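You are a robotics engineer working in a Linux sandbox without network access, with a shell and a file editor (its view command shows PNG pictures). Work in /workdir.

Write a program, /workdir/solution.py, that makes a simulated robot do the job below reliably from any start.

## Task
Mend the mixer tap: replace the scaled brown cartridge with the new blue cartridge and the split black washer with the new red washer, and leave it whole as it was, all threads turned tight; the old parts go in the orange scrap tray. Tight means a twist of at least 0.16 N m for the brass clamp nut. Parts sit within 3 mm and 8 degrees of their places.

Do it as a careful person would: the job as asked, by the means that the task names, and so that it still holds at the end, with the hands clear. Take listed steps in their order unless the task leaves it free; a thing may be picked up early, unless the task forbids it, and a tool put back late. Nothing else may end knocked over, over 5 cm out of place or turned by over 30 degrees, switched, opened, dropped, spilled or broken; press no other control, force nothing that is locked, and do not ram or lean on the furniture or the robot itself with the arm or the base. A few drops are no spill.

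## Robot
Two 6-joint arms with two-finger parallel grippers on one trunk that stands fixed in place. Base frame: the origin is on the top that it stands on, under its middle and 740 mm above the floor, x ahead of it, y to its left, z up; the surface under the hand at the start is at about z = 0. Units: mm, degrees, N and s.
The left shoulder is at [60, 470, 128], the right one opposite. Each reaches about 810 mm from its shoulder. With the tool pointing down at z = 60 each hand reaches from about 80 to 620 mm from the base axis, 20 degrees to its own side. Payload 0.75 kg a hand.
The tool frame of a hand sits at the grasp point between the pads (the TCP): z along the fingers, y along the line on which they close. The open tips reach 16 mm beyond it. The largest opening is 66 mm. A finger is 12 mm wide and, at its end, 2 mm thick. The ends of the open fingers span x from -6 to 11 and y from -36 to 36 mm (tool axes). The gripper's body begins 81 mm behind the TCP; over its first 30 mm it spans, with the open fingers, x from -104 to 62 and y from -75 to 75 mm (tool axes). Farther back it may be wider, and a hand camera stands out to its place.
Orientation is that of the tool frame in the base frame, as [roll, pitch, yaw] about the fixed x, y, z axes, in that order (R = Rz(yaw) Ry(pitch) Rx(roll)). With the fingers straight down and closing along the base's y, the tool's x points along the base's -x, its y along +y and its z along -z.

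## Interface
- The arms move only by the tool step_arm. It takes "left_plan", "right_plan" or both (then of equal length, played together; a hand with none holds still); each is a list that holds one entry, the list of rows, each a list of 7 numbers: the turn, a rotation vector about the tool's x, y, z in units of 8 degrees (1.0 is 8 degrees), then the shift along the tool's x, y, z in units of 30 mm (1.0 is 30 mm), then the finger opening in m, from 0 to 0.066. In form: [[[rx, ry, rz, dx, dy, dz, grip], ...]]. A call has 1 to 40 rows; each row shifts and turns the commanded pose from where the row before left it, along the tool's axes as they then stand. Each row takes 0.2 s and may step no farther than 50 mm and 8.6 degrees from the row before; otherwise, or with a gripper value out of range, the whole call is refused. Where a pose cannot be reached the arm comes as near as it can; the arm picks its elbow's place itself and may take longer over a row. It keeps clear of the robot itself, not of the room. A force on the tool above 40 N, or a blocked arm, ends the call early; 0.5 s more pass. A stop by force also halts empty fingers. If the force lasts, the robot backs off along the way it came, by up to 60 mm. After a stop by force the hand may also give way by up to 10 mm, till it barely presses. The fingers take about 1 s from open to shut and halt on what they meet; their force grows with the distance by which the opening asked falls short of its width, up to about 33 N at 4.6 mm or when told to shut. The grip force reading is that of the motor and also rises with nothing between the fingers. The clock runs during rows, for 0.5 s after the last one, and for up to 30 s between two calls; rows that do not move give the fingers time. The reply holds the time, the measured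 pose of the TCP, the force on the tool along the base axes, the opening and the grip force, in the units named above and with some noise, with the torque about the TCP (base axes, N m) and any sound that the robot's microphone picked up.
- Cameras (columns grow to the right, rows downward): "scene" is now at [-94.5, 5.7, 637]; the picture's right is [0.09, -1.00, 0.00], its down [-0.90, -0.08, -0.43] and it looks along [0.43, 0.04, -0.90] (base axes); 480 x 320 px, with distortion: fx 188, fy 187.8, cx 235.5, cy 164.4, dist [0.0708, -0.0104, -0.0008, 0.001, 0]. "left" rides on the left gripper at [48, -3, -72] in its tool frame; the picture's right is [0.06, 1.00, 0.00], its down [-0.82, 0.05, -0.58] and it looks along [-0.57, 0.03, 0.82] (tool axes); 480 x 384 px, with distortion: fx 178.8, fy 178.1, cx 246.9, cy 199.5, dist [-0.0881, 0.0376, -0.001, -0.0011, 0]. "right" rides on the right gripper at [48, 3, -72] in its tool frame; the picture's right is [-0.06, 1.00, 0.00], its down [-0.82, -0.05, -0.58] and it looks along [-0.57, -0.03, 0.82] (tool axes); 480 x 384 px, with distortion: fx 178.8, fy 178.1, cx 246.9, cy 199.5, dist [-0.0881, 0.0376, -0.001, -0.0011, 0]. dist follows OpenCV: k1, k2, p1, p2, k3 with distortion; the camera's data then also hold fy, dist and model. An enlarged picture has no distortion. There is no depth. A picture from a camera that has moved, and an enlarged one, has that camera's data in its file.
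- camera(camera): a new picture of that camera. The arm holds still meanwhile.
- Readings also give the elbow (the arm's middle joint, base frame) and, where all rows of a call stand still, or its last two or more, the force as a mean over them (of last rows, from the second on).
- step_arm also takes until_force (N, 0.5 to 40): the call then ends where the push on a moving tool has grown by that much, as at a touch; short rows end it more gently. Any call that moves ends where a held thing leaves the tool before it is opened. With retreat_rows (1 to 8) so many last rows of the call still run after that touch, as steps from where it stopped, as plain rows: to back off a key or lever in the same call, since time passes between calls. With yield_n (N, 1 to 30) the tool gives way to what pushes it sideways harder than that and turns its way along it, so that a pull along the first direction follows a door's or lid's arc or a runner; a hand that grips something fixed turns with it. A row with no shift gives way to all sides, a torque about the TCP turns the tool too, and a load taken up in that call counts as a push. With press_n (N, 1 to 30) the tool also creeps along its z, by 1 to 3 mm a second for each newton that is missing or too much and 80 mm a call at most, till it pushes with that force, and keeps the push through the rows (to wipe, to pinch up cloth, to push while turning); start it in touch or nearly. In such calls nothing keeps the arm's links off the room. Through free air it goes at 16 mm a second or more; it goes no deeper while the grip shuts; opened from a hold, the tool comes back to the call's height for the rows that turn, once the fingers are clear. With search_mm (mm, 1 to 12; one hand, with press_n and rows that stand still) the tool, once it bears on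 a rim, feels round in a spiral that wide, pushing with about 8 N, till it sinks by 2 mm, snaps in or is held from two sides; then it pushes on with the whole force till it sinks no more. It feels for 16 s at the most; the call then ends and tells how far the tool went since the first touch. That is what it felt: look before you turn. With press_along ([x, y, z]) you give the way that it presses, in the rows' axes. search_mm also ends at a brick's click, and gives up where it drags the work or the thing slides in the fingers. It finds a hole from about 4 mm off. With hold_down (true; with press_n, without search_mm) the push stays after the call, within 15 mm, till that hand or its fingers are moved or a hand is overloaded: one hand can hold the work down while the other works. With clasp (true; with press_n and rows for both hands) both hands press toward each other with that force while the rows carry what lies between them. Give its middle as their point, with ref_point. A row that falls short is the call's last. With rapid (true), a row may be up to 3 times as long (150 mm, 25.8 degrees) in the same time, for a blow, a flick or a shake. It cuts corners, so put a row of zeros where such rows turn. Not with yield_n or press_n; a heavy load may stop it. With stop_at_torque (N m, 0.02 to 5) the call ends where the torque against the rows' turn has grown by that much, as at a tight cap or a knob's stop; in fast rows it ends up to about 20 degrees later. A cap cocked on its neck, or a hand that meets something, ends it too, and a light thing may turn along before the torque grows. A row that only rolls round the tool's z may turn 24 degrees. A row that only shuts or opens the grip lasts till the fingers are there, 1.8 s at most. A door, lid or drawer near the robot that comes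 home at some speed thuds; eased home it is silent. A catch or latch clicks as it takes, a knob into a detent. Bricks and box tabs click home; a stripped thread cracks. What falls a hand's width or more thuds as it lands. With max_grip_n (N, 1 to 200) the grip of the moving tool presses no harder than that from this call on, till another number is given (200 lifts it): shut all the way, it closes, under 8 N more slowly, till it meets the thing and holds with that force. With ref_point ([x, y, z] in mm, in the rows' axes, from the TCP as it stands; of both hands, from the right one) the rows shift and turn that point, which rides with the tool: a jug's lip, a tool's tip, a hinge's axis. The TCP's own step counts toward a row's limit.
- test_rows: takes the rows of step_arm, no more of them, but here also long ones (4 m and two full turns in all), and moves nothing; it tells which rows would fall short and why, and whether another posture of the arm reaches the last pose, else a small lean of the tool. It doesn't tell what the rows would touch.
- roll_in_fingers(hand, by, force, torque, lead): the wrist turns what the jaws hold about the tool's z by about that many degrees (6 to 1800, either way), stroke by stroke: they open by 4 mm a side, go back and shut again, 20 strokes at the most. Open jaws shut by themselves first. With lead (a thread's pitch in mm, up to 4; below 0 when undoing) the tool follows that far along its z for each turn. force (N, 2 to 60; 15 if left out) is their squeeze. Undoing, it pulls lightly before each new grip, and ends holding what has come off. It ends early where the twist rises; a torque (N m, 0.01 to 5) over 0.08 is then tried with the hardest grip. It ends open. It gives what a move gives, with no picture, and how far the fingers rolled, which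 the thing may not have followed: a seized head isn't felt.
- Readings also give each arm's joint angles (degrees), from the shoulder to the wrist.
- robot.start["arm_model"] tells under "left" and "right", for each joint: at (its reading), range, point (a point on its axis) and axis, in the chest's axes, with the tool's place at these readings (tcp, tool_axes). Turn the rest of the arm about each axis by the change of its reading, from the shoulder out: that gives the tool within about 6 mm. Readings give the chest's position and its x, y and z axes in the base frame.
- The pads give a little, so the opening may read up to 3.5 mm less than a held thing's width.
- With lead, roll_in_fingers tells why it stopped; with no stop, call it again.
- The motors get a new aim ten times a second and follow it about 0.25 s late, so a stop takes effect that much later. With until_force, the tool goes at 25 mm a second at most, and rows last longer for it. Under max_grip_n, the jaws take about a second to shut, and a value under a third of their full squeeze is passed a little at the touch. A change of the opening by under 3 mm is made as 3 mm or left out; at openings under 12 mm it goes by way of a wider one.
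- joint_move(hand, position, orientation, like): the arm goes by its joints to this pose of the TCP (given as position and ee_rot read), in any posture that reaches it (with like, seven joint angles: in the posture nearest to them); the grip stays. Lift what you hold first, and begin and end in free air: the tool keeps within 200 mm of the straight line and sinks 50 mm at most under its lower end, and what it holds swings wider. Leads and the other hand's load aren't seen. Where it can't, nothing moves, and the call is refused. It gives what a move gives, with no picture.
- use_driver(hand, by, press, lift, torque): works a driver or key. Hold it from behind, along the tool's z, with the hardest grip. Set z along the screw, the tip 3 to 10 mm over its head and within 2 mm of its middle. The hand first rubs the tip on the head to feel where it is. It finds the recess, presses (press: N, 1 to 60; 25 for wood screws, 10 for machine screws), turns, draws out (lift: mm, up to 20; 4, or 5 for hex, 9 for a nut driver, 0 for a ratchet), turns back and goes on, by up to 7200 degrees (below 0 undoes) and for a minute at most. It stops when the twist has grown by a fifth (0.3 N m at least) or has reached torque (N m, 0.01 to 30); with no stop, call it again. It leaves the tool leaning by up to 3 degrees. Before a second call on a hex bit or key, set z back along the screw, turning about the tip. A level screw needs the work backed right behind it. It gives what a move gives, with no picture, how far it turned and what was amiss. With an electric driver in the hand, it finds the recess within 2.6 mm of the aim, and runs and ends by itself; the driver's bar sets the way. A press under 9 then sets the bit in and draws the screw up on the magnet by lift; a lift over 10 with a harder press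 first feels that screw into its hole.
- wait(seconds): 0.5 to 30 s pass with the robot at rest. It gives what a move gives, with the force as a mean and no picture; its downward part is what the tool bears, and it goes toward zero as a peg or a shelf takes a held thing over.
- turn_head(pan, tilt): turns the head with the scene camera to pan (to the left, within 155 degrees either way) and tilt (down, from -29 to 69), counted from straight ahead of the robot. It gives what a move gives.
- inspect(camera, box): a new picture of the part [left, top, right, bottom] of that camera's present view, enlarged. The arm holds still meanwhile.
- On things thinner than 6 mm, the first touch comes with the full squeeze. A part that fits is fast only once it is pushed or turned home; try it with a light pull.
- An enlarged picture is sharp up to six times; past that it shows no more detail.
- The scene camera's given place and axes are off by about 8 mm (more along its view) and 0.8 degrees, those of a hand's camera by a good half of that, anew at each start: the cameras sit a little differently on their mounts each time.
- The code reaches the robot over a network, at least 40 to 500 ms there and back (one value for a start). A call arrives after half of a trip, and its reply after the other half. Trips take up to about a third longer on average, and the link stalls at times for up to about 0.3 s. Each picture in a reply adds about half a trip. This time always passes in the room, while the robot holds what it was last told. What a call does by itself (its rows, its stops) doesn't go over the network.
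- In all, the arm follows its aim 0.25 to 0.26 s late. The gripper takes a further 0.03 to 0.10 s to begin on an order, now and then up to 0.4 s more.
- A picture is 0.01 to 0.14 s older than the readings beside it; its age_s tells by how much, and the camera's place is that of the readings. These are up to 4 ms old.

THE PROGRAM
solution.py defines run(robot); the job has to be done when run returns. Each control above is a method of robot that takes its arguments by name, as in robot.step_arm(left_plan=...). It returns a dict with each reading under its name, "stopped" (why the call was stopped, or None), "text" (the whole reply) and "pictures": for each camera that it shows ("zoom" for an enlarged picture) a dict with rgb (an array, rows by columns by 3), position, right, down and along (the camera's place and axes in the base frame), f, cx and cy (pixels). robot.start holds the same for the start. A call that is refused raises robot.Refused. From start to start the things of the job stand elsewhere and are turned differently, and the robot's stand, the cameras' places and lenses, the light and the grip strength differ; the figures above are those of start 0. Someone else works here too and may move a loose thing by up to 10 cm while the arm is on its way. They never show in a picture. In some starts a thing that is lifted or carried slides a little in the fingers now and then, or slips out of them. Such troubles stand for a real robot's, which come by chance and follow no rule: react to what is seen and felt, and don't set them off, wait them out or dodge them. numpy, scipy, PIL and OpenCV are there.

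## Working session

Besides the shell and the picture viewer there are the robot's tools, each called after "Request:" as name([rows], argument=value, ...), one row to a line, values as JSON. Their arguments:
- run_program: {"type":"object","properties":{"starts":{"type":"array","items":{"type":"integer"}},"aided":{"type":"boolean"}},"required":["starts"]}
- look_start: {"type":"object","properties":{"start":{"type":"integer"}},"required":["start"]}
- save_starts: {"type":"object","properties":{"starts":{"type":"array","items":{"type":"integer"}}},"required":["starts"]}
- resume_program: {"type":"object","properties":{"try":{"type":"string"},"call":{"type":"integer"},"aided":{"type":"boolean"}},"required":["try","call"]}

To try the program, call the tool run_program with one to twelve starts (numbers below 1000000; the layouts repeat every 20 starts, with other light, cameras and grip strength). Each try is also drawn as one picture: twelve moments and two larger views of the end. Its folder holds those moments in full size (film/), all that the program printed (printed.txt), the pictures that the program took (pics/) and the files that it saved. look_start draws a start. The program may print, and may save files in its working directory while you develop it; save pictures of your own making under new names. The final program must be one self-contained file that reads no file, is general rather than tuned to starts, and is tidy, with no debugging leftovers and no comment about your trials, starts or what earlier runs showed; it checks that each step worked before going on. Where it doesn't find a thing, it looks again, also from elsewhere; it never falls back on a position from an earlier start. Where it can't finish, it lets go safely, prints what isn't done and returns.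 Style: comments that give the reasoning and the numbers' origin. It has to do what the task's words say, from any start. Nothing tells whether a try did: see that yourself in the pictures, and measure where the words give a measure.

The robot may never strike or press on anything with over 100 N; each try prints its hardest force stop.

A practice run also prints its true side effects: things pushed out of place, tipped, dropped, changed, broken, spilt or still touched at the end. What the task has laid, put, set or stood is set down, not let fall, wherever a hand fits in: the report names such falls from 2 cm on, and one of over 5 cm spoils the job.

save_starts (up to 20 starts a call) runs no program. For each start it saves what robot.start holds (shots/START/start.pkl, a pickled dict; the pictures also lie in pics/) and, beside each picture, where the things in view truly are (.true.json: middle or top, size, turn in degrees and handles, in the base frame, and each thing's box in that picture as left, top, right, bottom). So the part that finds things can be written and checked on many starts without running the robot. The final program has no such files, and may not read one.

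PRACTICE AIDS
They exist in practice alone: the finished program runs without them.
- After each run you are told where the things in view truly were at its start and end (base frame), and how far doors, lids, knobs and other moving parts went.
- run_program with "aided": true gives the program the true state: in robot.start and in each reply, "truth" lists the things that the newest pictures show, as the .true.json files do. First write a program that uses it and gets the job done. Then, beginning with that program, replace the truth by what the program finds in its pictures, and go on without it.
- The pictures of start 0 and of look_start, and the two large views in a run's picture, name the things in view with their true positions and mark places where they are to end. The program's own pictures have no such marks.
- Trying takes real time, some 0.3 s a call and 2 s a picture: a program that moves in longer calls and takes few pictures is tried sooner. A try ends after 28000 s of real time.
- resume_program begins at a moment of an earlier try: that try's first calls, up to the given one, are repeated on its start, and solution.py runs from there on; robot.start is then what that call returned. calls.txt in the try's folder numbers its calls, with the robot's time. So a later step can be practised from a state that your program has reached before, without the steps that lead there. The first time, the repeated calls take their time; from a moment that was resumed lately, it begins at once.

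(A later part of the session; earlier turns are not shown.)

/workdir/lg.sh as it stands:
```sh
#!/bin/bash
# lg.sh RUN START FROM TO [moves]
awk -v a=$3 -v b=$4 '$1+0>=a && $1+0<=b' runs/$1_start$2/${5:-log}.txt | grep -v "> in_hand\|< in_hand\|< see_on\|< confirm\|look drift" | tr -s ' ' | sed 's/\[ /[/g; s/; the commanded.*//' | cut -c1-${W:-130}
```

```bash
cd /workdir && cat s1_arm.py
```

```text
"""Mends the mixer tap with a new cartridge and a new washer, and scraps the old ones.

Handle, shroud and clamp nut come off and wait on the table; the old washer and cartridge go in
the tray; then the new cartridge and washer go in, and nut, shroud and handle back on.
The fits forgive about 1.5 mm, but the hand is some mm from where its motors read it. So each
part is measured with the camera of the hand that takes it, again once it is in the fingers, and
once more when it has been let go.

Where the numbers come from: those of the hand, its camera, the rows of step_arm and the forces of
push fits are from the robot's description. The sizes of the parts are those of this make of tap,
measured in enlarged pictures; play and stiffness of the joints are those of this make of arm,
measured against its own readings. Where anything stands is found anew by looking.
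"""
import cv2
import numpy as np
from scipy.ndimage import map_coordinates
from scipy.optimize import least_squares
from scipy.spatial import cKDTree
from scipy.spatial.transform import Rotation

# Lengths are in mm, angles in degrees, forces in N and torques in N m throughout.
UP = np.array([0.0, 0.0, 1.0])
FINGERS_DOWN = np.diag([-1.0, 1.0, -1.0])
TIP = 16.0                                    # the fingertips reach this far beyond the TCP
PAD_X = 3.2                                   # the middle of the fingertips along the tool's x
WIDE = 66.0                                   # largest opening
CRUISE = 205.0                                # at this height of the TCP a held part clears the tap
FIRM = 200                                    # this limit on the grip force lifts it


class Trouble(Exception):
    """A step did not work."""


class Unclear(Trouble):
    """The picture does not show how a part lies in the fingers."""


def turn(vector):
    return Rotation.from_rotvec(vector, degrees=True).as_matrix()


def angles(matrix):
    return Rotation.from_matrix(matrix).as_rotvec(degrees=True)


def spin(yaw):
    return turn(UP * yaw)


def upright(yaw):
    """Tool axes with the fingers straight down, turned by yaw about the vertical."""
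    return spin(yaw) @ FINGERS_DOWN


def heading(matrix):
    return np.degrees(np.arctan2(matrix[1, 0] - matrix[0, 1], matrix[0, 0] + matrix[1, 1]))


def wrap(angle):
    return (angle + 180.0) % 360.0 - 180.0


def at_height(point, z):
    return np.array([point[0], point[1], z], float)


# ---------------------------------------------------------------------------------------------
# The arms
# ---------------------------------------------------------------------------------------------

class Arm:
    """One arm, steered in joint space so that its friction and softness can be allowed for.

    Places are kept as the motors read them, which is repeatable to about 0.5 mm. The axes of the
    hand are corrected by `skew` (offsets of the three wrist joints) and the camera's seat on the
    hand by `eye_R` and `eye_p`; all are measured with the hand camera before the work begins.
    """

    JOINTS = [0, 1, 3, 4, 5, 6]               # the readings list a seventh joint that never moves
    PLAY = np.array([0.2, 0.78, 0.28, 0.17, 0.22, 0.25])   # by which friction makes a joint trail
    STIFFNESS = np.array([43.0, 265.0, 227.0, 10.0, 37.0, 10.0])   # of the joints, N m per radian
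    NEAR_ENOUGH = np.array([0.03, 0.03, 0.04, 0.1, 0.1, 0.15])     # about 0.3 mm at the fingertips
    HAND = 200.0                              # from the wrist to the TCP
    STRETCH = 597.0                           # shoulder to wrist; the arm is straight at 606
    # The joints' ranges less a margin; the wrist also stays bent, as it locks up when straight.
    LEAST, MOST = np.array([[-168, -98, 8, -100, 15, -168], [168, 65, 172, 100, 120, 168]])

    def __init__(self, robot, side):
        self.robot, self.side = robot, side
        start = robot.start
        model, chest = start["arm_model"][side], np.array(start["chest position"])
        self.model_q = np.array(model["at"])[self.JOINTS]
        self.points = np.array(model["point"])[self.JOINTS] + chest
        self.axes = np.array(model["axis"])[self.JOINTS]
        self.axes /= np.linalg.norm(self.axes, axis=1)[:, None]
        self.model_p = np.array(model["tcp"]) + chest
        self.model_R = Rotation.from_matrix(np.array(model["tool_axes"]).T).as_matrix()
        self.shoulder = self.points[1]
        self.way = self.axes[0][2]            # the left arm counts its turns the other way round
        self.skew = np.zeros(6)
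        self.snapped = False                  # set when a push fit is heard to snap home
        self.read(start)
        self.aim = self.q.copy()              # the joint command, as far as it can be known
        self.grip, self.squeeze = WIDE, FIRM
        self.holding = None
        self.lens = start["pictures"][side]
        self.lens_R = self.read_R.T @ camera_axes(self.lens)
        self.lens_p = np.array([47.4, -2.7 * np.sign(self.shoulder[1]), -71.3])   # in the tool frame
        # Pictures and readings place the hand up to 1 mm apart, always the same way.
        self.lens_shift = np.array(self.lens["position"]) - self.read_R @ self.lens_p - self.p
        self.eye_R, self.eye_p = self.lens_R, self.lens_p

    def chain(self, q):
        """TCP, tool axes and Jacobian (per degree) at the joint readings q."""
        R, shift, axes, points = np.eye(3), np.zeros(3), [], []
        for step, axis, point in zip(turn(self.axes * (q - self.model_q)[:, None]),
                                     self.axes, self.points):
            axes.append(R @ axis)
            points.append(R @ point + shift)
            shift = shift + R @ (point - step @ point)
            R = R @ step
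        p, axes = R @ self.model_p + shift, np.array(axes)
        return p, R @ self.model_R, np.r_[np.radians(np.cross(axes, p - np.array(points))).T, axes.T]

    def joints_for(self, p, R, q, skew):
        for _ in range(40):
            here, _, jacobian = self.chain(q)
            error = np.r_[p - here, angles(R @ self.chain(q + skew)[1].T)]
            if np.abs(error).max() < 0.005:
                break
            step = np.linalg.solve(jacobian, error)
            q = q + step * min(1.0, 15.0 / np.abs(step).max())
        return np.r_[q[:5], wrap(q[5])]

    def note_pose(self, p, read_R, rough_q):
        self.p, self.read_R = p, read_R
        self.q = self.joints_for(p, read_R, rough_q, 0.0)
        self.R = self.chain(self.q + self.skew)[1]
        self.pose = Pose(p, self.R)
        self.yaw = heading(self.R @ FINGERS_DOWN)

    def read(self, reply):
        side = self.side
        self.note_pose(np.array(reply[side + "_position"], float),
                       Rotation.from_euler("xyz", reply[side + "_ee_rot"], degrees=True).as_matrix(),
                       np.array(reply[side + "_joint angles"], float)[self.JOINTS])
        self.force = np.array(reply[side + "_force"], float)
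        self.twist = reply[side + "_moment"][2]
        self.opening = reply[side + "_opening"]
        self.stopped = reply["stopped"]
        self.snapped |= any("snap" in line for line in reply["text"].splitlines() if "heard" in line)

    def overreach(self, p, R=FINGERS_DOWN):
        """By how much the wrist would have to lie too far from the shoulder (below 0: in reach)."""
        axis = (self.read_R @ self.R.T @ R)[:, 2]
        return np.linalg.norm(p - self.HAND * axis - self.shoulder) - self.STRETCH

    def in_reach(self, p, R):
        """R, leant away from the shoulder by as little as it takes to reach p."""
        across = np.cross(p - self.shoulder, UP)
        step = turn(0.25 * across / np.linalg.norm(across))
        for _ in range(160):
            if self.overreach(p, R) <= 0:
                return R
            R = step @ R
        raise Trouble("a place is out of the %s arm's reach" % self.side)

    def reaches(self, p, R):
        """Whether the joints get the hand there, and to the cruising height above it.

        At full stretch short moves end up to 5 mm off, which is too much just over the table.
        """
        if self.overreach(p, R) > (0 if p[2] > 80 else -10):
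            return False
        bearing = np.degrees(np.arctan2(p[1] - self.shoulder[1], p[0] - self.shoulder[0]))
        q = np.array([bearing * self.way, 20, 80, 0, 70, (bearing - heading(R @ FINGERS_DOWN)) * self.way])
        for place in (p, at_height(p, CRUISE)):
            q = self.joints_for(place, self.in_reach(place, R), q, self.skew)
            if (q < self.LEAST).any() or (q > self.MOST).any():
                return False
        return True

    def send(self, rows, **options):
        """Plays rows; a stop leaves the command where the arm has got to."""
        while rows:
            self.read(self.robot.step_arm(**{self.side + "_plan": [rows[:40]]}, **options))
            rows = rows[40:]
            if self.stopped:
                self.aim = self.q.copy()
                if "left the tool" in self.stopped:               # time for the fingers to shut
                    self.read({**self.robot.wait(seconds=1.5), "stopped": self.stopped})
                break
        if self.holding and self.opening < self.holding.least_width:
            part, self.holding = self.holding, None
            part.pose, part.sure, part.on_tap = Pose(at_height(self.p, 0)), False, False
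            raise Trouble("the %s slipped out of the fingers" % part.name)

    def rows_to(self, q, pace):
        """Rows along the straight line from the present command to the joint command q.

        A row counts turns in units of 8 degrees, shifts in units of 30 mm and the opening in m.
        """
        (p, R, _), (end, end_R, _) = self.chain(self.aim), self.chain(q)
        # The hand turns the way that the last joint's range allows, which may be the long way.
        rough = (q[0] - self.aim[0] - q[5] + self.aim[5]) * self.way
        swing = rough + wrap(heading(end_R @ R.T) - rough)
        lean, first = angles(spin(-swing) @ end_R @ R.T), R
        count = int(max(np.linalg.norm(end - p) / pace, (abs(swing) + np.linalg.norm(lean)) / 8)) + 1
        rows = []
        for k in range(1, count + 1):
            next_R = spin(swing * k / count) @ turn(lean * k / count) @ first
            rows.append([*(angles(R.T @ next_R) / 8), *(R.T @ (end - p) / count / 30),
                         self.grip / 1000])
            R = next_R
        return [[float(value) for value in row] for row in rows]

    def still(self, count):
        return [[0.0] * 6 + [self.grip / 1000]] * count

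    def move(self, p, yaw=None, pace=30.0, push=None, dare=0.85):
        """One straight move, pace mm a row. yaw is a heading or a full set of tool axes.

        Each joint that has to turn is commanded further by its play. With push (the hand touches
        something) it is also commanded further by what that downward force bends it, so that the
        hand presses straight and does not tip.
        """
        p = np.array(p, float)
        yaw = self.R if yaw is None else yaw
        R = self.in_reach(p, upright(yaw) if np.ndim(yaw) == 0 else yaw)
        before = self.q
        seed = np.r_[before[:5], before[5] + wrap(self.yaw - heading(R @ FINGERS_DOWN)) * self.way]
        goal = self.joints_for(p, R, seed, self.skew)
        jacobian = self.chain(goal)[2]
        lag = np.clip(self.aim - before, -self.PLAY, self.PLAY)
        rate = np.linalg.solve(jacobian, np.r_[p - self.p, angles(R @ self.R.T)])
        rate[5] = goal[5] - before[5]
        way = np.sign(rate)
        needed = np.maximum(np.abs(goal - before), np.abs(rate)) > self.NEAR_ENOUGH
        aim = np.where(needed, goal + way * np.maximum(way * lag, dare * self.PLAY), before + lag)
        if push:
            aim = aim - np.degrees(np.degrees(jacobian[2]) / 1000 * push / self.STIFFNESS)
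        rows = self.rows_to(aim, pace) + self.still(0 if push is None else 1)
        self.aim = aim
        self.send(rows)
        if push is None:
            if self.stopped:
                raise Trouble("the %s arm was stopped on its way" % self.side)
            # In free air whatever exceeds the play is sag, so the believed command drops it.
            gone = self.q - before
            sliding = (np.abs(gone) > 0.4 * self.PLAY) & (gone * way > 0)
            self.aim = self.q + np.where(sliding, way * self.PLAY,
                                         np.clip(aim - self.q, -self.PLAY, self.PLAY))

    def settle(self, p, yaw=None, within=0.6, pace=30.0):
        """Moves until the hand is that near p sideways; the height may be off 2.5 times as much."""
        yaw = self.R if yaw is None else yaw
        R = self.in_reach(p, upright(yaw) if np.ndim(yaw) == 0 else yaw)
        for attempt in range(10):
            off = np.abs((self.p - p) * [1, 1, 0.4]).max()
            if off < within and np.abs(angles(R @ self.R.T)).max() < 0.3 + within / 3:
                return
            self.move(p, R, pace, dare=0.85 if attempt == 0 else 0.55)

    def line_up(self, p, R):
        """Comes down onto p by short moves, so that no joint has to turn back to go on down."""
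        for _ in range(3):
            self.settle(p + UP * 9, R, 0.8)
            for height in (4, 0):
                self.move(p + UP * height, R, pace=4)
            if np.hypot(*(self.p - p)[:2]) < 0.7:
                return

    def fingers(self, opening, force=None):
        """Opens or shuts. The command first comes back to where the hand is, or it would creep on."""
        rows = self.rows_to(self.q, 10.0)
        self.aim, self.grip, self.squeeze = self.q.copy(), opening, force or self.squeeze
        self.send(rows + self.still(2), max_grip_n=self.squeeze)

    def look(self, points=None):
        """An enlarged picture of these points, or the camera's whole view."""
        box = frame(self.lens, self.R @ self.eye_R, self.p + self.R @ self.eye_p, points)
        picture = self.robot.inspect(camera=self.side, box=box)["pictures"]["zoom"]
        read_R = camera_axes(picture) @ self.lens_R.T   # the picture tells where the hand is by now
        p = np.array(picture["position"]) - read_R @ self.lens_p - self.lens_shift
        self.note_pose(p, read_R, self.q)
        return View(picture, self.R @ self.eye_R, self.p + self.R @ self.eye_p, self)
```

```bash
cd /workdir && cat s2_view.py; ls runs/053_start239 runs/053_start239/film; sed -n 236,256p s5_bench.py
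```

```text
# ---------------------------------------------------------------------------------------------
# Seeing: outlines of known shapes are fitted to the edges in a picture
# ---------------------------------------------------------------------------------------------

def camera_axes(picture):
    axes = np.array([picture["right"], picture["down"], picture["along"]], float).T
    return Rotation.from_matrix(axes).as_matrix()


def frame(lens, R, p, points):
    """The box of a camera's view that holds the points, in that view's proportions."""
    height, width = lens["rgb"].shape[:2]
    if points is None:
        return [0, 0, width, height]
    local = (np.asarray(points, float) - p) @ R
    flat = local[:, :2] / np.maximum(local[:, 2:], 10.0)
    r2 = np.minimum((flat ** 2).sum(1, keepdims=True), 2.0)
    flat = flat * (1 + lens["dist"][0] * r2 + lens["dist"][1] * r2 ** 2)
    size = np.array([width, height], float)
    pixels = np.clip(flat * lens["f"] + [lens["cx"], lens["cy"]], 0, size)
    part = size * np.clip((np.ptp(pixels, axis=0) / size).max(), 1 / 6, 1)   # sharp up to 6 times
    corner = np.clip((pixels.min(0) + pixels.max(0) - part) / 2, 0, size - part)
    return [int(value) for value in np.r_[corner, corner + part]]


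def block(centre, half, low, high):
    return np.array([[centre[0] + x, centre[1] + y, z]
                     for x in (-half, half) for y in (-half, half) for z in (low, high)])


# Weights of red, green and blue that make a colour stand out from grey.
TINTS = {"red": (1.0, -1.0, 0.0), "blue": (-1.0, 0.0, 1.0), "brass": (0.5, 0.5, -1.0),
         "orange": (1.0, 0.0, -1.0)}


class View:
    """An enlarged picture (these have no distortion) with its camera's axes R and place p."""

    def __init__(self, picture, R, p, arm=None):
        self.rgb = picture["rgb"].astype(np.float32)
        self.f, self.centre = picture["f"], np.array([picture["cx"], picture["cy"]])
        self.R, self.p = R, p
        self.size = np.array(self.rgb.shape[1::-1])
        self.hand = None if arm is None else (arm.p, arm.R, arm.opening, arm.q)
        self.layers = {}

    def project(self, points):
        local = (points - self.p) @ self.R
        return self.centre + self.f * local[..., :2] / np.maximum(local[..., 2:], 1.0)

    def rays(self, pixels):
        flat = (np.atleast_2d(pixels) - self.centre) / self.f
        return np.c_[flat, np.ones(len(flat))] @ self.R.T

    def on_level(self, pixels, z):
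        rays = self.rays(pixels)
        return self.p + rays * ((z - self.p[2]) / rays[:, 2:])

    def scale(self, point):
        """Pixels per mm at a point."""
        return self.f / max((point - self.p) @ self.R[:, 2], 10.0)

    def layer(self, tint, blur=1.0):
        """How much of a tint each pixel has, whatever the light; grey is 0.

        "light", "dark" and "any" (an edge of either sense) go by the logarithm of the brightness,
        and "rough" by how much that varies nearby, which sets chrome off from the table.
        """
        if (tint, blur) not in self.layers:
            rgb = cv2.GaussianBlur(self.rgb, (0, 0), 0.8)
            if tint in TINTS:
                # Most of any picture is grey table or steel, which gives the colour of the light.
                cast = np.median((rgb / (rgb.mean(2, keepdims=True) + 1)).reshape(-1, 3)[::7], 0)
                cast = np.clip(cast, 0.8, 1.2)
                rgb = np.minimum(rgb / cast, 255 / cast.max())     # a white glint stays white
                value = rgb @ np.float32(TINTS[tint]) / (rgb.mean(2) * 2 + 25)
            else:
                value = np.log(rgb.mean(2) + 15) * (-0.6 if tint == "dark" else 0.6)
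            if tint == "rough":
                value = cv2.GaussianBlur(value, (0, 0), 1.0)
                value = cv2.morphologyEx(value, cv2.MORPH_GRADIENT, np.ones((5, 5)))
                value = cv2.morphologyEx(value, cv2.MORPH_CLOSE, np.ones((15, 15)))
            self.layers[tint, blur] = cv2.GaussianBlur(value.astype(np.float32), (0, 0), blur)
        return self.layers[tint, blur]

    def sample(self, layer, pixels):
        return map_coordinates(layer, [pixels[..., 1], pixels[..., 0]], order=1, mode="nearest")

    def shows(self, points):
        """Which points lie in the picture and not behind a finger."""
        pixels = self.project(points)
        seen = ((pixels > 3) & (pixels < self.size - 4)).all(1)
        if self.hand is not None:
            p, R, opening, _ = self.hand
            along = np.linspace(0, 1, 60)[:, None, None]
            x, y, z = np.moveaxis((points + along * (self.p - points) - p) @ R, -1, 0)
            back, out = TIP + 2 - z, np.abs(y) - opening / 2
            # A finger is a wedge that widens backwards from its tip.
            seen &= ~((back > 0) & (np.abs(x - PAD_X) < 7 + 0.4 * back)
                      & (out > 0.8) & (out < 5 + 0.6 * back)).any(0)
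        return seen

    def blobs(self, tint, level, least):
        """(middle, area, pixels) of each patch of a tint that has at least so many pixels."""
        layer = self.layer(tint, 0.5)
        count, labels, stats, middles = cv2.connectedComponentsWithStats(
            (layer > np.median(layer) + level).astype(np.uint8))
        return [(middles[k], stats[k, 4], np.argwhere(labels == k)[:, ::-1])
                for k in range(1, count) if stats[k, 4] >= least]


def oval(radius, stretch=(1, 1), middle=(0, 0)):
    """Corners of a circle, about 1 mm apart; a radius below 0 runs the other way, for a bore."""
    turns = np.linspace(0, 2 * np.pi, max(48, int(6 * abs(radius))), False) * np.sign(radius)
    return np.c_[np.cos(turns), np.sin(turns), 0 * turns] * [*stretch, 1] * abs(radius) + [*middle, 0]


def oblong(half_x, half_y, count):
    corners = np.array([[1, -1, 0], [1, 1, 0], [-1, 1, 0], [-1, -1, 0]]) * [half_x, half_y, 0]
    return np.concatenate([np.linspace(a, b, count, False)
                           for a, b in zip(corners, np.roll(corners, -1, 0))])


class Shape:
    """The edges of a thing in its own frame: origin under its axis, x to its front, z up.

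    walls: (ring, low, high, tint, crease). The rims and flanks that bound the tint are used, and
        where crease names a tint also the fold between the top and the wall that is in view.
    lines: (from, to, outward, tint).
    solids: (bore radius, radius, low, high), whatever may hide an edge.
    """

    def __init__(self, walls=(), lines=(), solids=(), spacing=1.2):
        self.walls, self.lines, self.solids, self.spacing = walls, lines, solids, spacing

    def outline(self, eye):
        """Points, tangents, outward directions and tints of the edges that are seen from eye."""
        found = []

        def add(points, tangents, outward, tint):
            found.append((points, np.broadcast_to(tangents, points.shape),
                          np.broadcast_to(outward, points.shape), np.full(len(points), tint, "U6")))

        def line(a, b, outward, tint):
            a, b = np.array(a, float), np.array(b, float)
            count = max(3, int(np.linalg.norm(b - a) / self.spacing))
            add(a + ((np.arange(count) + 0.5) / count)[:, None] * (b - a), b - a, outward, tint)

        for ring, low, high, tint, crease in self.walls:
            along = np.roll(ring, -1, 0) - ring
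            rim, out = ring + along / 2, np.cross(along, UP)
            facing = ((eye - rim) * out).sum(1) > 0
            for z, face in ((high, 1), (low, -1))[:1 + (high > low)]:
                end_on = (eye[2] - z) * face > 0
                bounds, folds = facing != end_on, facing & end_on
                outward = out / np.linalg.norm(out, axis=1)[:, None] + UP * face
                add(rim[bounds] + UP * z, along[bounds], outward[bounds], tint)
                if crease:
                    add(rim[folds] + UP * z, along[folds], out[folds], crease)
            if high > low:
                for k in np.flatnonzero(facing != np.roll(facing, 1)):
                    line(ring[k] + UP * low, ring[k] + UP * high, out[k] + out[k - 1], tint)
        for a, b, outward, tint in self.lines:
            line(a, b, np.array(outward, float), tint)
        points, tangents, outward, tints = (np.concatenate(part) for part in zip(*found))
        sight = (eye - points) / np.linalg.norm(eye - points, axis=1)[:, None]
        path = points + np.arange(1.0, 130.0, 1.0)[:, None, None] * sight
        across, height = np.hypot(path[..., 0], path[..., 1]), path[..., 2]
        seen = np.ones(len(points), bool)
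        for bore, radius, low, high in self.solids:
            seen &= ~((across >= bore + 0.3 * (bore > 0)) & (across < radius - 0.3)
                      & (height > low + 0.3) & (height < high - 0.3)).any(0)
        return points[seen], tangents[seen], outward[seen], tints[seen]


class Pose:
    """Where a thing is. match is the share of its outline that was found there."""

    def __init__(self, p, R=None, match=0.0):
        self.p, self.R, self.match = np.array(p, float), np.eye(3) if R is None else R, match

    def __call__(self, points):
        return self.p + np.asarray(points, float) @ self.R.T

    def __matmul__(self, inner):
        return Pose(self(inner.p), self.R @ inner.R, inner.match)

    def sees(self, other):
        """The other pose in this one's frame."""
        return Pose((other.p - self.p) @ self.R, self.R.T @ other.R, other.match)

    def raised(self, z):
        return Pose(self.p + UP * z, self.R, self.match)

    def swung(self, vector, point):
        """Turned by a rotation vector about a point."""
        return Pose(point + turn(vector) @ (self.p - point), turn(vector) @ self.R)

    def plumb(self, z):
        """The upright pose whose axis meets this one's at the height z."""
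        return Pose(self([0, 0, z]) - UP * z, spin(self.yaw), self.match)

    @property
    def yaw(self):
        return heading(self.R)

    @property
    def tilt(self):
        return np.degrees(np.arccos(np.clip(self.R[2, 2], -1, 1)))

    @property
    def towards_top(self):
        """The heading in which a lying thing's top points."""
        return np.degrees(np.arctan2(self.R[1, 2], self.R[0, 2]))


def visible_edges(view, shape, pose):
    """A shape's edge points (in its own frame), with pixels, outward normals and tints."""
    points, tangents, outward, tints = shape.outline((view.p - pose.p) @ pose.R)
    pixels = view.project(pose(points))
    along = view.project(pose(points + 0.01 * tangents)) - pixels
    normals = along[:, ::-1] * [1, -1] / (np.linalg.norm(along, axis=1)[:, None] + 1e-12)
    normals *= np.sign(((view.project(pose(points + 0.01 * outward)) - pixels) * normals).sum(1))[:, None]
    seen = view.shows(pose(points))
    return points[seen], pixels[seen], normals[seen], tints[seen]


def contrast(view, pixels, normals, tints, blur, gap):
    """How much the tint falls outwards across each edge point; pixels is (..., points, 2)."""
    result = np.zeros(pixels.shape[:-1], np.float32)
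    for tint in set(tints):
        own, layer = tints == tint, view.layer(tint, blur)
        here, step = pixels[..., own, :], normals[own] * gap
        fall = view.sample(layer, here - step) - view.sample(layer, here + step)
        result[..., own] = np.abs(fall) if tint == "any" else fall
    return result


def variants(pose, yaws=(0,), heights=(0,)):
    """The pose turned about its own axis, and shifted along it."""
    return [Pose(pose([0, 0, z]), pose.R @ spin(yaw)) for yaw in yaws for z in heights]


def search(view, shape, guesses, reach, doubts=0.0):
    """The pose within reach of a guess, sideways, at which the outline stands out best."""
    scale = view.scale(guesses[0].p)
    step = max(1.2 / scale, reach * np.clip(len(guesses) / 400, 1 / 22, 1 / 4))   # bounds the work
    grid = np.arange(-int(reach / step), int(reach / step) + 1) * step
    shifts = np.array([[x, y, 0] for x in grid for y in grid if np.hypot(x, y) <= reach])
    blur = round(max(1.0, 0.6 * step * scale), 1)
    best = Pose(guesses[0].p, guesses[0].R, -1.0)
    for guess, doubt in zip(guesses, np.broadcast_to(doubts, len(guesses))):
        points, _, normals, tints = visible_edges(view, shape, guess)
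        if len(points) < 10:
            continue
        some = slice(None, None, len(points) // 130 + 1)
        pixels = view.project(guess(points[some]) + shifts[:, None])
        fall = contrast(view, pixels, normals[some], tints[some], blur, blur)
        # A contrast of 0.12 is a clear edge; more counts no more, or one glint would outweigh the rest.
        score = (np.sign(fall) * np.sqrt(np.minimum(np.abs(fall) / 0.12, 1))).mean(1)
        if score.max() - doubt > best.match:
            best = Pose(guess.p + shifts[score.argmax()], guess.R, score.max() - doubt)
    return best


def fit(view, shape, pose, shift, tilt, yaw=0.01, about=None, start=None, reaches=(2.5, 1.2, 0.6, 0.5)):
    """Draws the outline from start (or pose) onto the nearest edges, looking less far each round.

    shift, tilt and yaw say how far pose is expected to be off, in the frame `about`. A seventh
    unknown is by how many pixels the blur of the picture makes a tinted thing look larger.
    """
    spread = np.r_[np.broadcast_to(shift, 3), np.broadcast_to(tilt, 2), yaw, 0.7]
    middle = pose(shape.outline((view.p - pose.p) @ pose.R)[0].mean(0))
    about, scale = about or Pose(middle), view.scale(middle)

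    def moved(change):
        swung = pose.swung(about.R @ (change * spread)[3:6], about.p)
        return Pose(swung.p + about.R @ (change * spread)[:3], swung.R)

    change, match = np.zeros(7), 0.0
    if start is not None:
        change[3:6] = angles(start.R @ pose.R.T) @ about.R / spread[3:6]
        change[:3] = (start.p - moved(change).p) @ about.R / spread[:3]
    for reach in reaches:
        points, pixels, normals, tints = visible_edges(view, shape, moved(change))
        span = max(reach * scale, 2.0)
        steps = np.arange(-span - 0.5, span + 0.75, 0.5)
        fall = contrast(view, pixels + steps[:, None, None] * normals, normals, tints, 0.6, 1.2)
        peak = np.clip((fall * (1 - 0.4 * (steps[:, None] / span) ** 2)).argmax(0), 1, len(steps) - 2)
        before, top, after = (fall[peak + k, np.arange(len(points))] for k in (-1, 0, 1))
        offset = steps[peak] + np.clip(0.25 * (before - after)
                                       / np.minimum(before - 2 * top + after, -1e-6), -1, 1)
        clear = (top > 0.02) & (np.abs(offset) < span)
        if clear.sum() < 10:
            return Pose(pose.p, pose.R)
        edge, weight = (pixels + offset[:, None] * normals)[clear], np.minimum(top[clear] / 0.08, 1)
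        soft, bloat = max(0.7, span / 4), spread[6] * (tints[clear] != "any")

        def misfit(trial):
            off = view.project(moved(trial)(points[clear])) - edge
            return (off * normals[clear]).sum(1) + trial[6] * bloat

        def cost(trial):                      # it grows only slowly for an edge of something else
            off = misfit(trial)
            return np.r_[np.sign(off) * soft * np.sqrt(weight * np.log1p((off / soft) ** 2)), 2 * trial]

        change = least_squares(cost, change, method="lm", xtol=1e-4, ftol=1e-4).x
        match = (np.abs(misfit(change)) < max(1.0, 0.3 * scale)).sum() / len(points)
    result = moved(change)
    result.match = match
    return result

runs/053_start239:
calls.txt
film
film.png
log.txt
moves.txt
pics
printed.txt
rec.pkl
solution.py

runs/053_start239/film:
00_0s.png
01_33s.png
02_57s.png
03_92s.png
04_133s.png
05_169s.png
06_234s.png
07_300s.png
08_416s.png
09_570s.png
10_634s.png
11_705s.png
    def confirm(self, arm, part, guess):
        """The part's pose if the hand camera finds it near the guess, else None."""
        middle = guess(part.middle)
        self.overlook(arm, Pose(middle), wrap(guess.yaw + 180) if part is self.handle else 0.0)
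        guesses, reach = [guess], APART
        if part is self.handle:
            view = arm.look(block(guess.p, 45, 0, 25))
            guesses, reach = [under_dots(*view.on_level(pair, 21), 21) for pair in dot_pairs(view, 21)], 3
        elif not part.sure and part is not self.tray:
            guesses, reach = part.postures(arm.look(block(middle, 70, 0, part.height)), guess), 6
        best, least = None, 0.6 if part.height < 10 else part.enough  # a washer shows clearly
        for pose in guesses:
            yaw = 8 if part in (self.handle, self.tray) or pose.tilt > 45 else 0.01
            pose = self.measure(arm, part.shape, pose, reach, (5, 5, 4), yaw=yaw)
            if 45 < pose.tilt < 135:          # a lying part needs a second round to get its direction
                pose = fit(self.view, part.shape, pose, 3, 0.4, yaw)
            edge_on = part.height < 10 and pose.tilt > 45             # then its bore does not show
            if pose.match > (best.match if best else least - 0.25 * edge_on):
                best = pose if self.plausible(arm, part, pose) else best
        if best and best.tilt > 45:           # other things can pass for it, but from one place only
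            self.overlook(arm, Pose(best(part.middle)), (best.towards_top + 90) % 180 - 90, 50)
```

```bash
cd /workdir && grep -n "slipped\|old washer" runs/053_start239/log.txt | head -40; n=$(grep "slipped" runs/053_start239/log.txt | head -1 | awk '{print $1}'); W=150 ./lg.sh 053 239 $((n-15)) $((n+80)) | head -90
```

```text
104: 142   193  > scrap old washer
105: 142   193   > take_off r old washer
106: 142   193    > see_seated r old washer
128: 164   220   > fetch l old washer
129: 164   220    > locate l old washer
130: 164   220     > confirm l old washer P[170.0  40.5   0.0] y-0 t0.0 m0.00
134: 168   228    > pick l old washer
145: 182   246     !! confirm Trouble the old washer slipped out of the fingers
146: 182   246    !! locate Trouble the old washer slipped out of the fingers
147: 182   246   !! scrap Trouble the old washer slipped out of the fingers
149: 184   248  > scrap old washer
150: 184   248   > take_off r old washer
152: 184   248   > locate r old washer
153: 185   250    > confirm l old washer P[198.1 205.9   0.0] y0 t0.0 m0.00
170: 204   265    > confirm l old washer P[584.6   7.6   0.0] y179 t0.0 m225.26
175: 204   265  > scrap old washer
176: 204   265   > take_off r old washer
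178: 204   265   > locate r old washer
179: 204   265    > confirm l old washer P[198.1 205.9   0.0] y0 t0.0 m0.00
195: 222   282    > confirm l old washer P[584.6   7.6   0.0] y179 t0.0 m226.70
200: 222   282  > scrap old washer
201: 222   282   > take_off r old washer
203: 222   282   > locate r old washer
204: 222   282    > confirm l old washer P[198.1 205.9   0.0] y0 t0.0 m0.00
221: 242   300    > confirm l old washer P[584.6   7.6   0.0] y179 t0.0 m225.27
226: 242   300  > scrap old washer
227: 242   300   > take_off r old washer
229: 242   300   > locate r old washer
230: 242   300    > confirm l old washer P[198.1 205.9   0.0] y0 t0.0 m0.00
247: 262   318    > confirm l old washer P[584.6   7.6   0.0] y179 t0.0 m225.26
 168 228 fit#20 s0.97 P[174.0 28.2 -1.7] y-0 t0.1 m0.98 d [4.1 -12.3 -1.8] rot [-0.0 -0.0 0.0]
 168 228 < locate l
 168 228 > pick l old washer
 172 231 fit#21 s0.84 P[173.3 29.2 -1.5] y-0 t0.2 m0.91 d [-0.7 1.0 0.3] rot [-0.1 -0.2 -0.0]
 176 235 fit#22 s0.76 P[173.1 29.2 -1.3] y-0 t0.3 m0.87 d [-0.1 -0.0 0.1] rot [-0.0 -0.3 0.0]
 177 238 shut l 25.8 at [175.6 29.8 16.6] yaw -0
 178 238 fit#23 s0.91 P[173.3 29.8 -2.9] y-0 t0.4 m0.70 d [0.0 -0.1 -1.4] rot [0.1 0.4 -0.0]
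 179 239 > locate l tray
 179 239 > confirm l tray P[199.1 217.1 0.0] y69 t0.0 m15882.28
 181 244 STOP stopped in row 7 (left hand): the held thing left the tool
 181 244 HEARD heard: thud
 182 246 !! confirm Trouble the old washer slipped out of the fingers
 182 246 !! locate Trouble the old washer slipped out of the fingers
 182 246 !! scrap Trouble the old washer slipped out of the fingers
 182 246 > free_hands
 184 248 > scrap old washer
 184 248 > take_off r old washer
 184 248 < take_off False
 184 248 > locate r old washer
 185 250 > confirm l old washer P[198.1 205.9 0.0] y0 t0.0 m0.00
 186 250 fit#24 s0.13 P[151.7 216.1 15.9] y-21 t90.1 m0.55 d [-2.4 -2.0 -0.1] rot [0.0 0.1 -11.1]
 186 250 fit#25 s0.15 P[238.5 191.7 16.2] y42 t90.0 m0.09 d [3.4 -0.1 0.2] rot [-0.0 0.0 1.6]
 186 250 fit#26 s0.17 P[238.0 190.8 16.1] y51 t90.0 m0.09 d [2.3 -0.5 0.1] rot [-0.0 0.0 0.6]
 186 250 fit#27 s0.15 P[175.9 231.1 16.0] y77 t90.0 m0.07 d [-0.5 -1.4 -0.0] rot [-0.0 0.0 -3.2]
 186 250 fit#28 s0.13 P[240.1 180.9 16.2] y111 t90.0 m0.15 d [2.4 -4.1 0.2] rot [0.0 0.0 0.6]
 186 250 fit#29 s0.35 P[162.3 221.7 16.0] y159 t89.9 m0.55 d [-1.4 -0.0 -0.0] rot [0.0 0.1 -1.2]
 186 250 fit#30 s0.15 P[159.1 213.6 15.9] y159 t89.9 m0.55 d [-2.9 -3.1 -0.1] rot [0.0 0.1 -11.1]
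 186 250 fit#31 s0.18 P[244.3 197.1 16.1] y-138 t90.0 m0.09 d [3.0 0.0 0.1] rot [-0.0 0.0 1.9]
 186 250 fit#32 s0.19 P[243.0 196.9 16.1] y-129 t90.0 m0.09 d [2.2 -0.6 0.1] rot [-0.0 0.0 0.5]
 186 250 fit#33 s0.15 P[237.9 190.0 16.1] y-79 t90.0 m0.12 d [2.3 -2.6 0.1] rot [0.0 0.0 0.5]
 186 250 fit#34 s0.13 P[237.4 188.3 16.2] y-69 t90.0 m0.15 d [2.5 -4.2 0.2] rot [0.0 0.0 0.7]
 186 250 fit#35 s0.45 P[155.1 224.9 16.0] y-21 t90.1 m0.55 d [-1.0 0.4 -0.0] rot [0.0 0.1 -1.2]
 187 250 fit#36 s0.10 P[164.3 214.7 -0.4] y0 t0.0 m0.11 d [-2.7 0.6 -0.4] rot [0.0 0.0 0.0]
 188 250 fit#37 s0.46 P[161.1 218.5 16.0] y159 t89.8 m0.51 d [-1.2 -3.2 0.0] rot [0.0 0.0 -0.2]
 188 250 fit#38 s0.51 P[161.1 218.6 16.0] y159 t89.8 m0.51 d [0.0 0.1 0.0] rot [0.0 0.0 -0.0]
 190 252 fit#39 s0.18 P[154.9 217.5 15.9] y158 t89.8 m0.19 d [-6.3 -1.0 -0.1] rot [-0.0 -0.0 -1.0]
 204 265 > confirm l old washer P[584.6 7.6 0.0] y179 t0.0 m225.26
 204 265 !! confirm Trouble a place is out of the left arm's reach
 204 265 !! locate Trouble a place is out of the left arm's reach
 204 265 !! scrap Trouble a place is out of the left arm's reach
 204 265 > free_hands
 204 265 > scrap old washer
 204 265 > take_off r old washer
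 204 265 < take_off False
 204 265 > locate r old washer
 204 265 > confirm l old washer P[198.1 205.9 0.0] y0 t0.0 m0.00
 206 268 fit#40 s0.16 P[157.1 228.9 16.1] y-21 t90.1 m0.38 d [-0.8 1.3 0.1] rot [0.0 0.1 -11.2]
 206 268 fit#41 s0.15 P[237.8 189.7 16.2] y42 t90.0 m0.08 d [2.7 -2.1 0.2] rot [-0.0 0.0 1.8]
 206 268 fit#42 s0.17 P[166.8 208.4 16.0] y69 t90.0 m0.09 d [0.7 0.5 -0.0] rot [-0.0 0.0 -0.8]
 206 268 fit#43 s0.15 P[166.7 206.1 16.0] y79 t90.0 m0.06 d [-0.1 -1.6 -0.0] rot [-0.0 0.0 -0.7]
 206 268 fit#44 s0.16 P[229.5 232.1 16.0] y119 t90.0 m0.07 d [-1.1 1.0 -0.0] rot [-0.0 -0.0 -0.8]
 206 268 fit#45 s0.50 P[163.0 222.4 16.0] y159 t89.9 m0.38 d [-0.7 0.7 -0.0] rot [0.0 0.1 -1.4]
 206 268 fit#46 s0.17 P[164.4 226.1 16.0] y159 t89.9 m0.38 d [-1.4 -0.1 0.0] rot [0.0 0.1 -11.2]
 206 268 fit#47 s0.13 P[245.3 198.3 16.2] y-140 t90.0 m0.12 d [4.1 1.3 0.2] rot [-0.0 0.0 -0.0]
 206 268 fit#48 s0.16 P[239.5 187.0 16.2] y-130 t90.0 m0.09 d [2.6 -0.9 0.2] rot [-0.0 0.0 0.4]
 206 268 fit#49 s0.14 P[236.8 187.7 16.2] y-80 t90.0 m0.12 d [3.2 -1.2 0.2] rot [0.0 -0.0 -0.1]
 206 268 fit#50 s0.13 P[225.8 239.1 15.9] y-62 t90.0 m0.08 d [-0.8 1.1 -0.1] rot [-0.0 -0.0 -1.7]
 206 268 fit#51 s0.57 P[155.6 224.9 16.0] y-21 t90.1 m0.38 d [-0.6 0.5 -0.0] rot [0.0 0.1 -1.3]
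 207 268 fit#52 s0.08 P[167.0 221.7 -0.2] y-0 t0.0 m0.09 d [-4.9 -3.9 -0.2] rot [-0.0 0.0 -0.0]
 208 268 fit#53 s0.36 P[155.2 224.5 15.7] y-22 t90.2 m0.30 d [-1.9 -4.5 -0.3] rot [0.0 0.0 -1.2]
 208 268 fit#54 s0.30 P[155.2 224.5 15.6] y-22 t90.2 m0.33 d [0.0 0.0 -0.2] rot [0.0 0.0 -0.0]
 222 282 > confirm l old washer P[584.6 7.6 0.0] y179 t0.0 m226.70
 222 282 !! confirm Trouble a place is out of the left arm's reach
 222 282 !! locate Trouble a place is out of the left arm's reach
 222 282 !! scrap Trouble a place is out of the left arm's reach
 222 282 > free_hands
 222 282 > scrap old washer
 222 282 > take_off r old washer
 222 282 < take_off False
 222 282 > locate r old washer
 222 282 > confirm l old washer P[198.1 205.9 0.0] y0 t0.0 m0.00
 224 285 fit#55 s0.16 P[152.8 218.1 16.0] y-21 t90.2 m0.49 d [-1.3 0.1 0.0] rot [0.1 0.2 -11.1]
 224 285 fit#56 s0.18 P[236.8 187.0 16.2] y40 t90.0 m0.14 d [3.6 0.8 0.2] rot [-0.0 0.0 0.3]
 224 285 fit#57 s0.16 P[238.5 191.5 16.2] y50 t90.0 m0.10 d [2.9 0.1 0.2] rot [-0.0 0.0 0.0]
 224 285 fit#58 s0.15 P[166.6 205.2 16.0] y80 t90.0 m0.04 d [-0.3 -2.5 -0.0] rot [-0.0 0.0 0.1]
 224 285 fit#59 s0.14 P[215.4 206.3 16.0] y120 t90.0 m0.00 d [0.0 0.0 0.0] rot [0.0 0.0 0.0]
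 224 285 fit#60 s0.50 P[162.2 220.9 15.9] y159 t89.8 m0.51 d [-1.4 -0.9 -0.1] rot [0.1 0.2 -1.2]
 224 285 fit#61 s0.16 P[159.7 214.5 16.0] y159 t89.8 m0.52 d [-2.2 -2.2 -0.0] rot [0.1 0.2 -11.0]
 224 285 fit#62 s0.16 P[242.9 192.1 16.2] y-140 t90.0 m0.13 d [3.5 0.8 0.2] rot [-0.0 0.0 0.2]
 224 285 fit#63 s0.18 P[243.5 197.4 16.2] y-130 t90.0 m0.09 d [2.8 -0.1 0.2] rot [-0.0 0.0 -0.2]
 224 285 fit#64 s0.15 P[237.4 188.1 16.2] y-80 t90.0 m0.09 d [3.7 -0.7 0.2] rot [0.0 0.0 0.1]
 224 285 fit#65 s0.14 P[230.4 230.0 16.0] y-49 t90.0 m0.11 d [-1.4 0.1 -0.0] rot [0.0 0.0 1.4]
 224 285 fit#66 s0.57 P[155.0 223.7 16.0] y-21 t90.2 m0.51 d [-1.2 -0.8 -0.0] rot [0.1 0.2 -1.2]
 225 285 fit#67 s0.08 P[165.0 215.1 -0.1] y-0 t0.0 m0.08 d [-3.6 -2.2 -0.1] rot [0.0 -0.0 -0.0]
 226 285 fit#68 s0.45 P[158.6 211.8 15.9] y159 t89.7 m0.45 d [-1.2 -2.6 -0.1] rot [0.0 0.1 -0.2]
 226 285 fit#69 s0.45 P[158.5 211.7 15.8] y159 t89.6 m0.49 d [-0.0 -0.1 -0.1] rot [0.0 0.1 0.1]
 228 288 fit#70 s0.17 P[153.2 211.8 16.1] y159 t89.6 m0.23 d [-5.3 0.1 0.3] rot [-0.0 -0.0 0.4]
 242 300 > confirm l old washer P[584.6 7.6 0.0] y179 t0.0 m225.27
 242 300 !! confirm Trouble a place is out of the left arm's reach
 242 300 !! locate Trouble a place is out of the left arm's reach
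```

View /workdir/runs/053_start239/film.png

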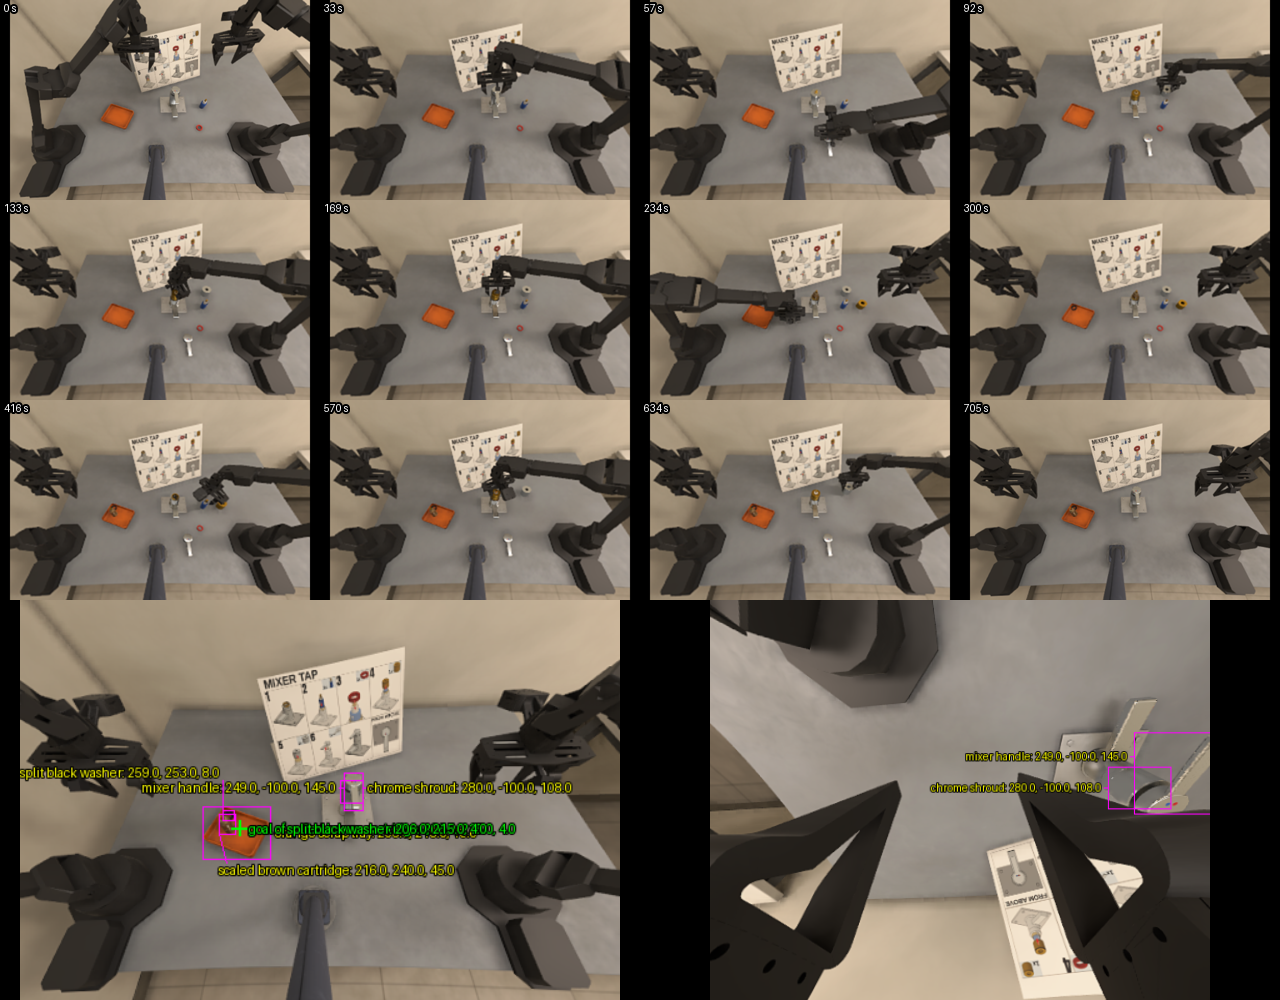

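```bash
cd /workdir && ls runs/053_start239/pics | sed -n 1,200p | tr '\n' ' ' | cut -c1-1500; sed -n 183,205p runs/053_start239/calls.txt | cut -c1-160
```

```text
000_left.json 000_left.png 000_right.json 000_right.png 000_scene.json 000_scene.png 005_scene.json 005_scene.png 006_zoom.json 006_zoom.png 008_zoom.json 008_zoom.png 012_zoom.json 012_zoom.png 014_zoom.json 014_zoom.png 017_zoom.json 017_zoom.png 021_zoom.json 021_zoom.png 023_zoom.json 023_zoom.png 028_zoom.json 028_zoom.png 030_zoom.json 030_zoom.png 033_zoom.json 033_zoom.png 036_zoom.json 036_zoom.png 040_zoom.json 040_zoom.png 044_zoom.json 044_zoom.png 049_zoom.json 049_zoom.png 052_zoom.json 052_zoom.png 055_zoom.json 055_zoom.png 072_zoom.json 072_zoom.png 079_zoom.json 079_zoom.png 082_zoom.json 082_zoom.png 085_zoom.json 085_zoom.png 106_zoom.json 106_zoom.png 151_zoom.json 151_zoom.png 154_zoom.json 154_zoom.png 158_zoom.json 158_zoom.png 176_zoom.json 176_zoom.png 180_zoom.json 180_zoom.png 182_zoom.json 182_zoom.png 186_zoom.json 186_zoom.png 198_zoom.json 198_zoom.png 202_zoom.json 202_zoom.png 207_zoom.json 207_zoom.png 209_zoom.json 209_zoom.png 218_zoom.json 218_zoom.png 219_zoom.json 219_zoom.png 220_zoom.json 220_zoom.png 222_zoom.json 222_zoom.png 224_zoom.json 224_zoom.png 226_zoom.json 226_zoom.png 229_zoom.json 229_zoom.png 230_zoom.json 230_zoom.png 231_zoom.json 231_zoom.png 232_zoom.json 232_zoom.png 233_zoom.json 233_zoom.png 234_zoom.json 234_zoom.png 235_zoom.json 235_zoom.png 236_zoom.json 236_zoom.png 237_zoom.json 237_zoom.png 239_zoom.json 239_zoom.png 240_zoom.json 240_zoom.png 241_zoom.json 241_zoom.png 243_zoom.json 243_zoom.png 245_zoom.
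183 247.7 s step_arm
184 248.5 s step_arm
185 249.9 s step_arm
186 250.0 s inspect
187 250.8 s inspect
188 251.0 s inspect
189 252.5 s step_arm
190 252.6 s inspect
191 253.9 s step_arm
192 254.0 s inspect
193 259.6 s step_arm
194 259.7 s inspect
195 265.2 s step_arm
196 265.3 s inspect
197 265.4 s inspect
198 265.6 s inspect
199 265.7 s inspect
200 265.9 s inspect
201 266.0 s inspect
202 266.2 s inspect
203 266.4 s inspect
204 266.5 s inspect
205 268.2 s step_arm
```

```bash
cd /workdir && python3 -c "
from PIL import Image
ids=[218,219,220,222,224,226]
import os
ims=[Image.open('runs/053_start239/pics/%03d_zoom.png'%i).resize((420,336)) for i in ids]
m=Image.new('RGB',(1260,672))
for k,i in enumerate(ims): m.paste(i,(k%3*420,k//3*336))
m.save('/tmp/m.png')"
```

```text
(no output)
```

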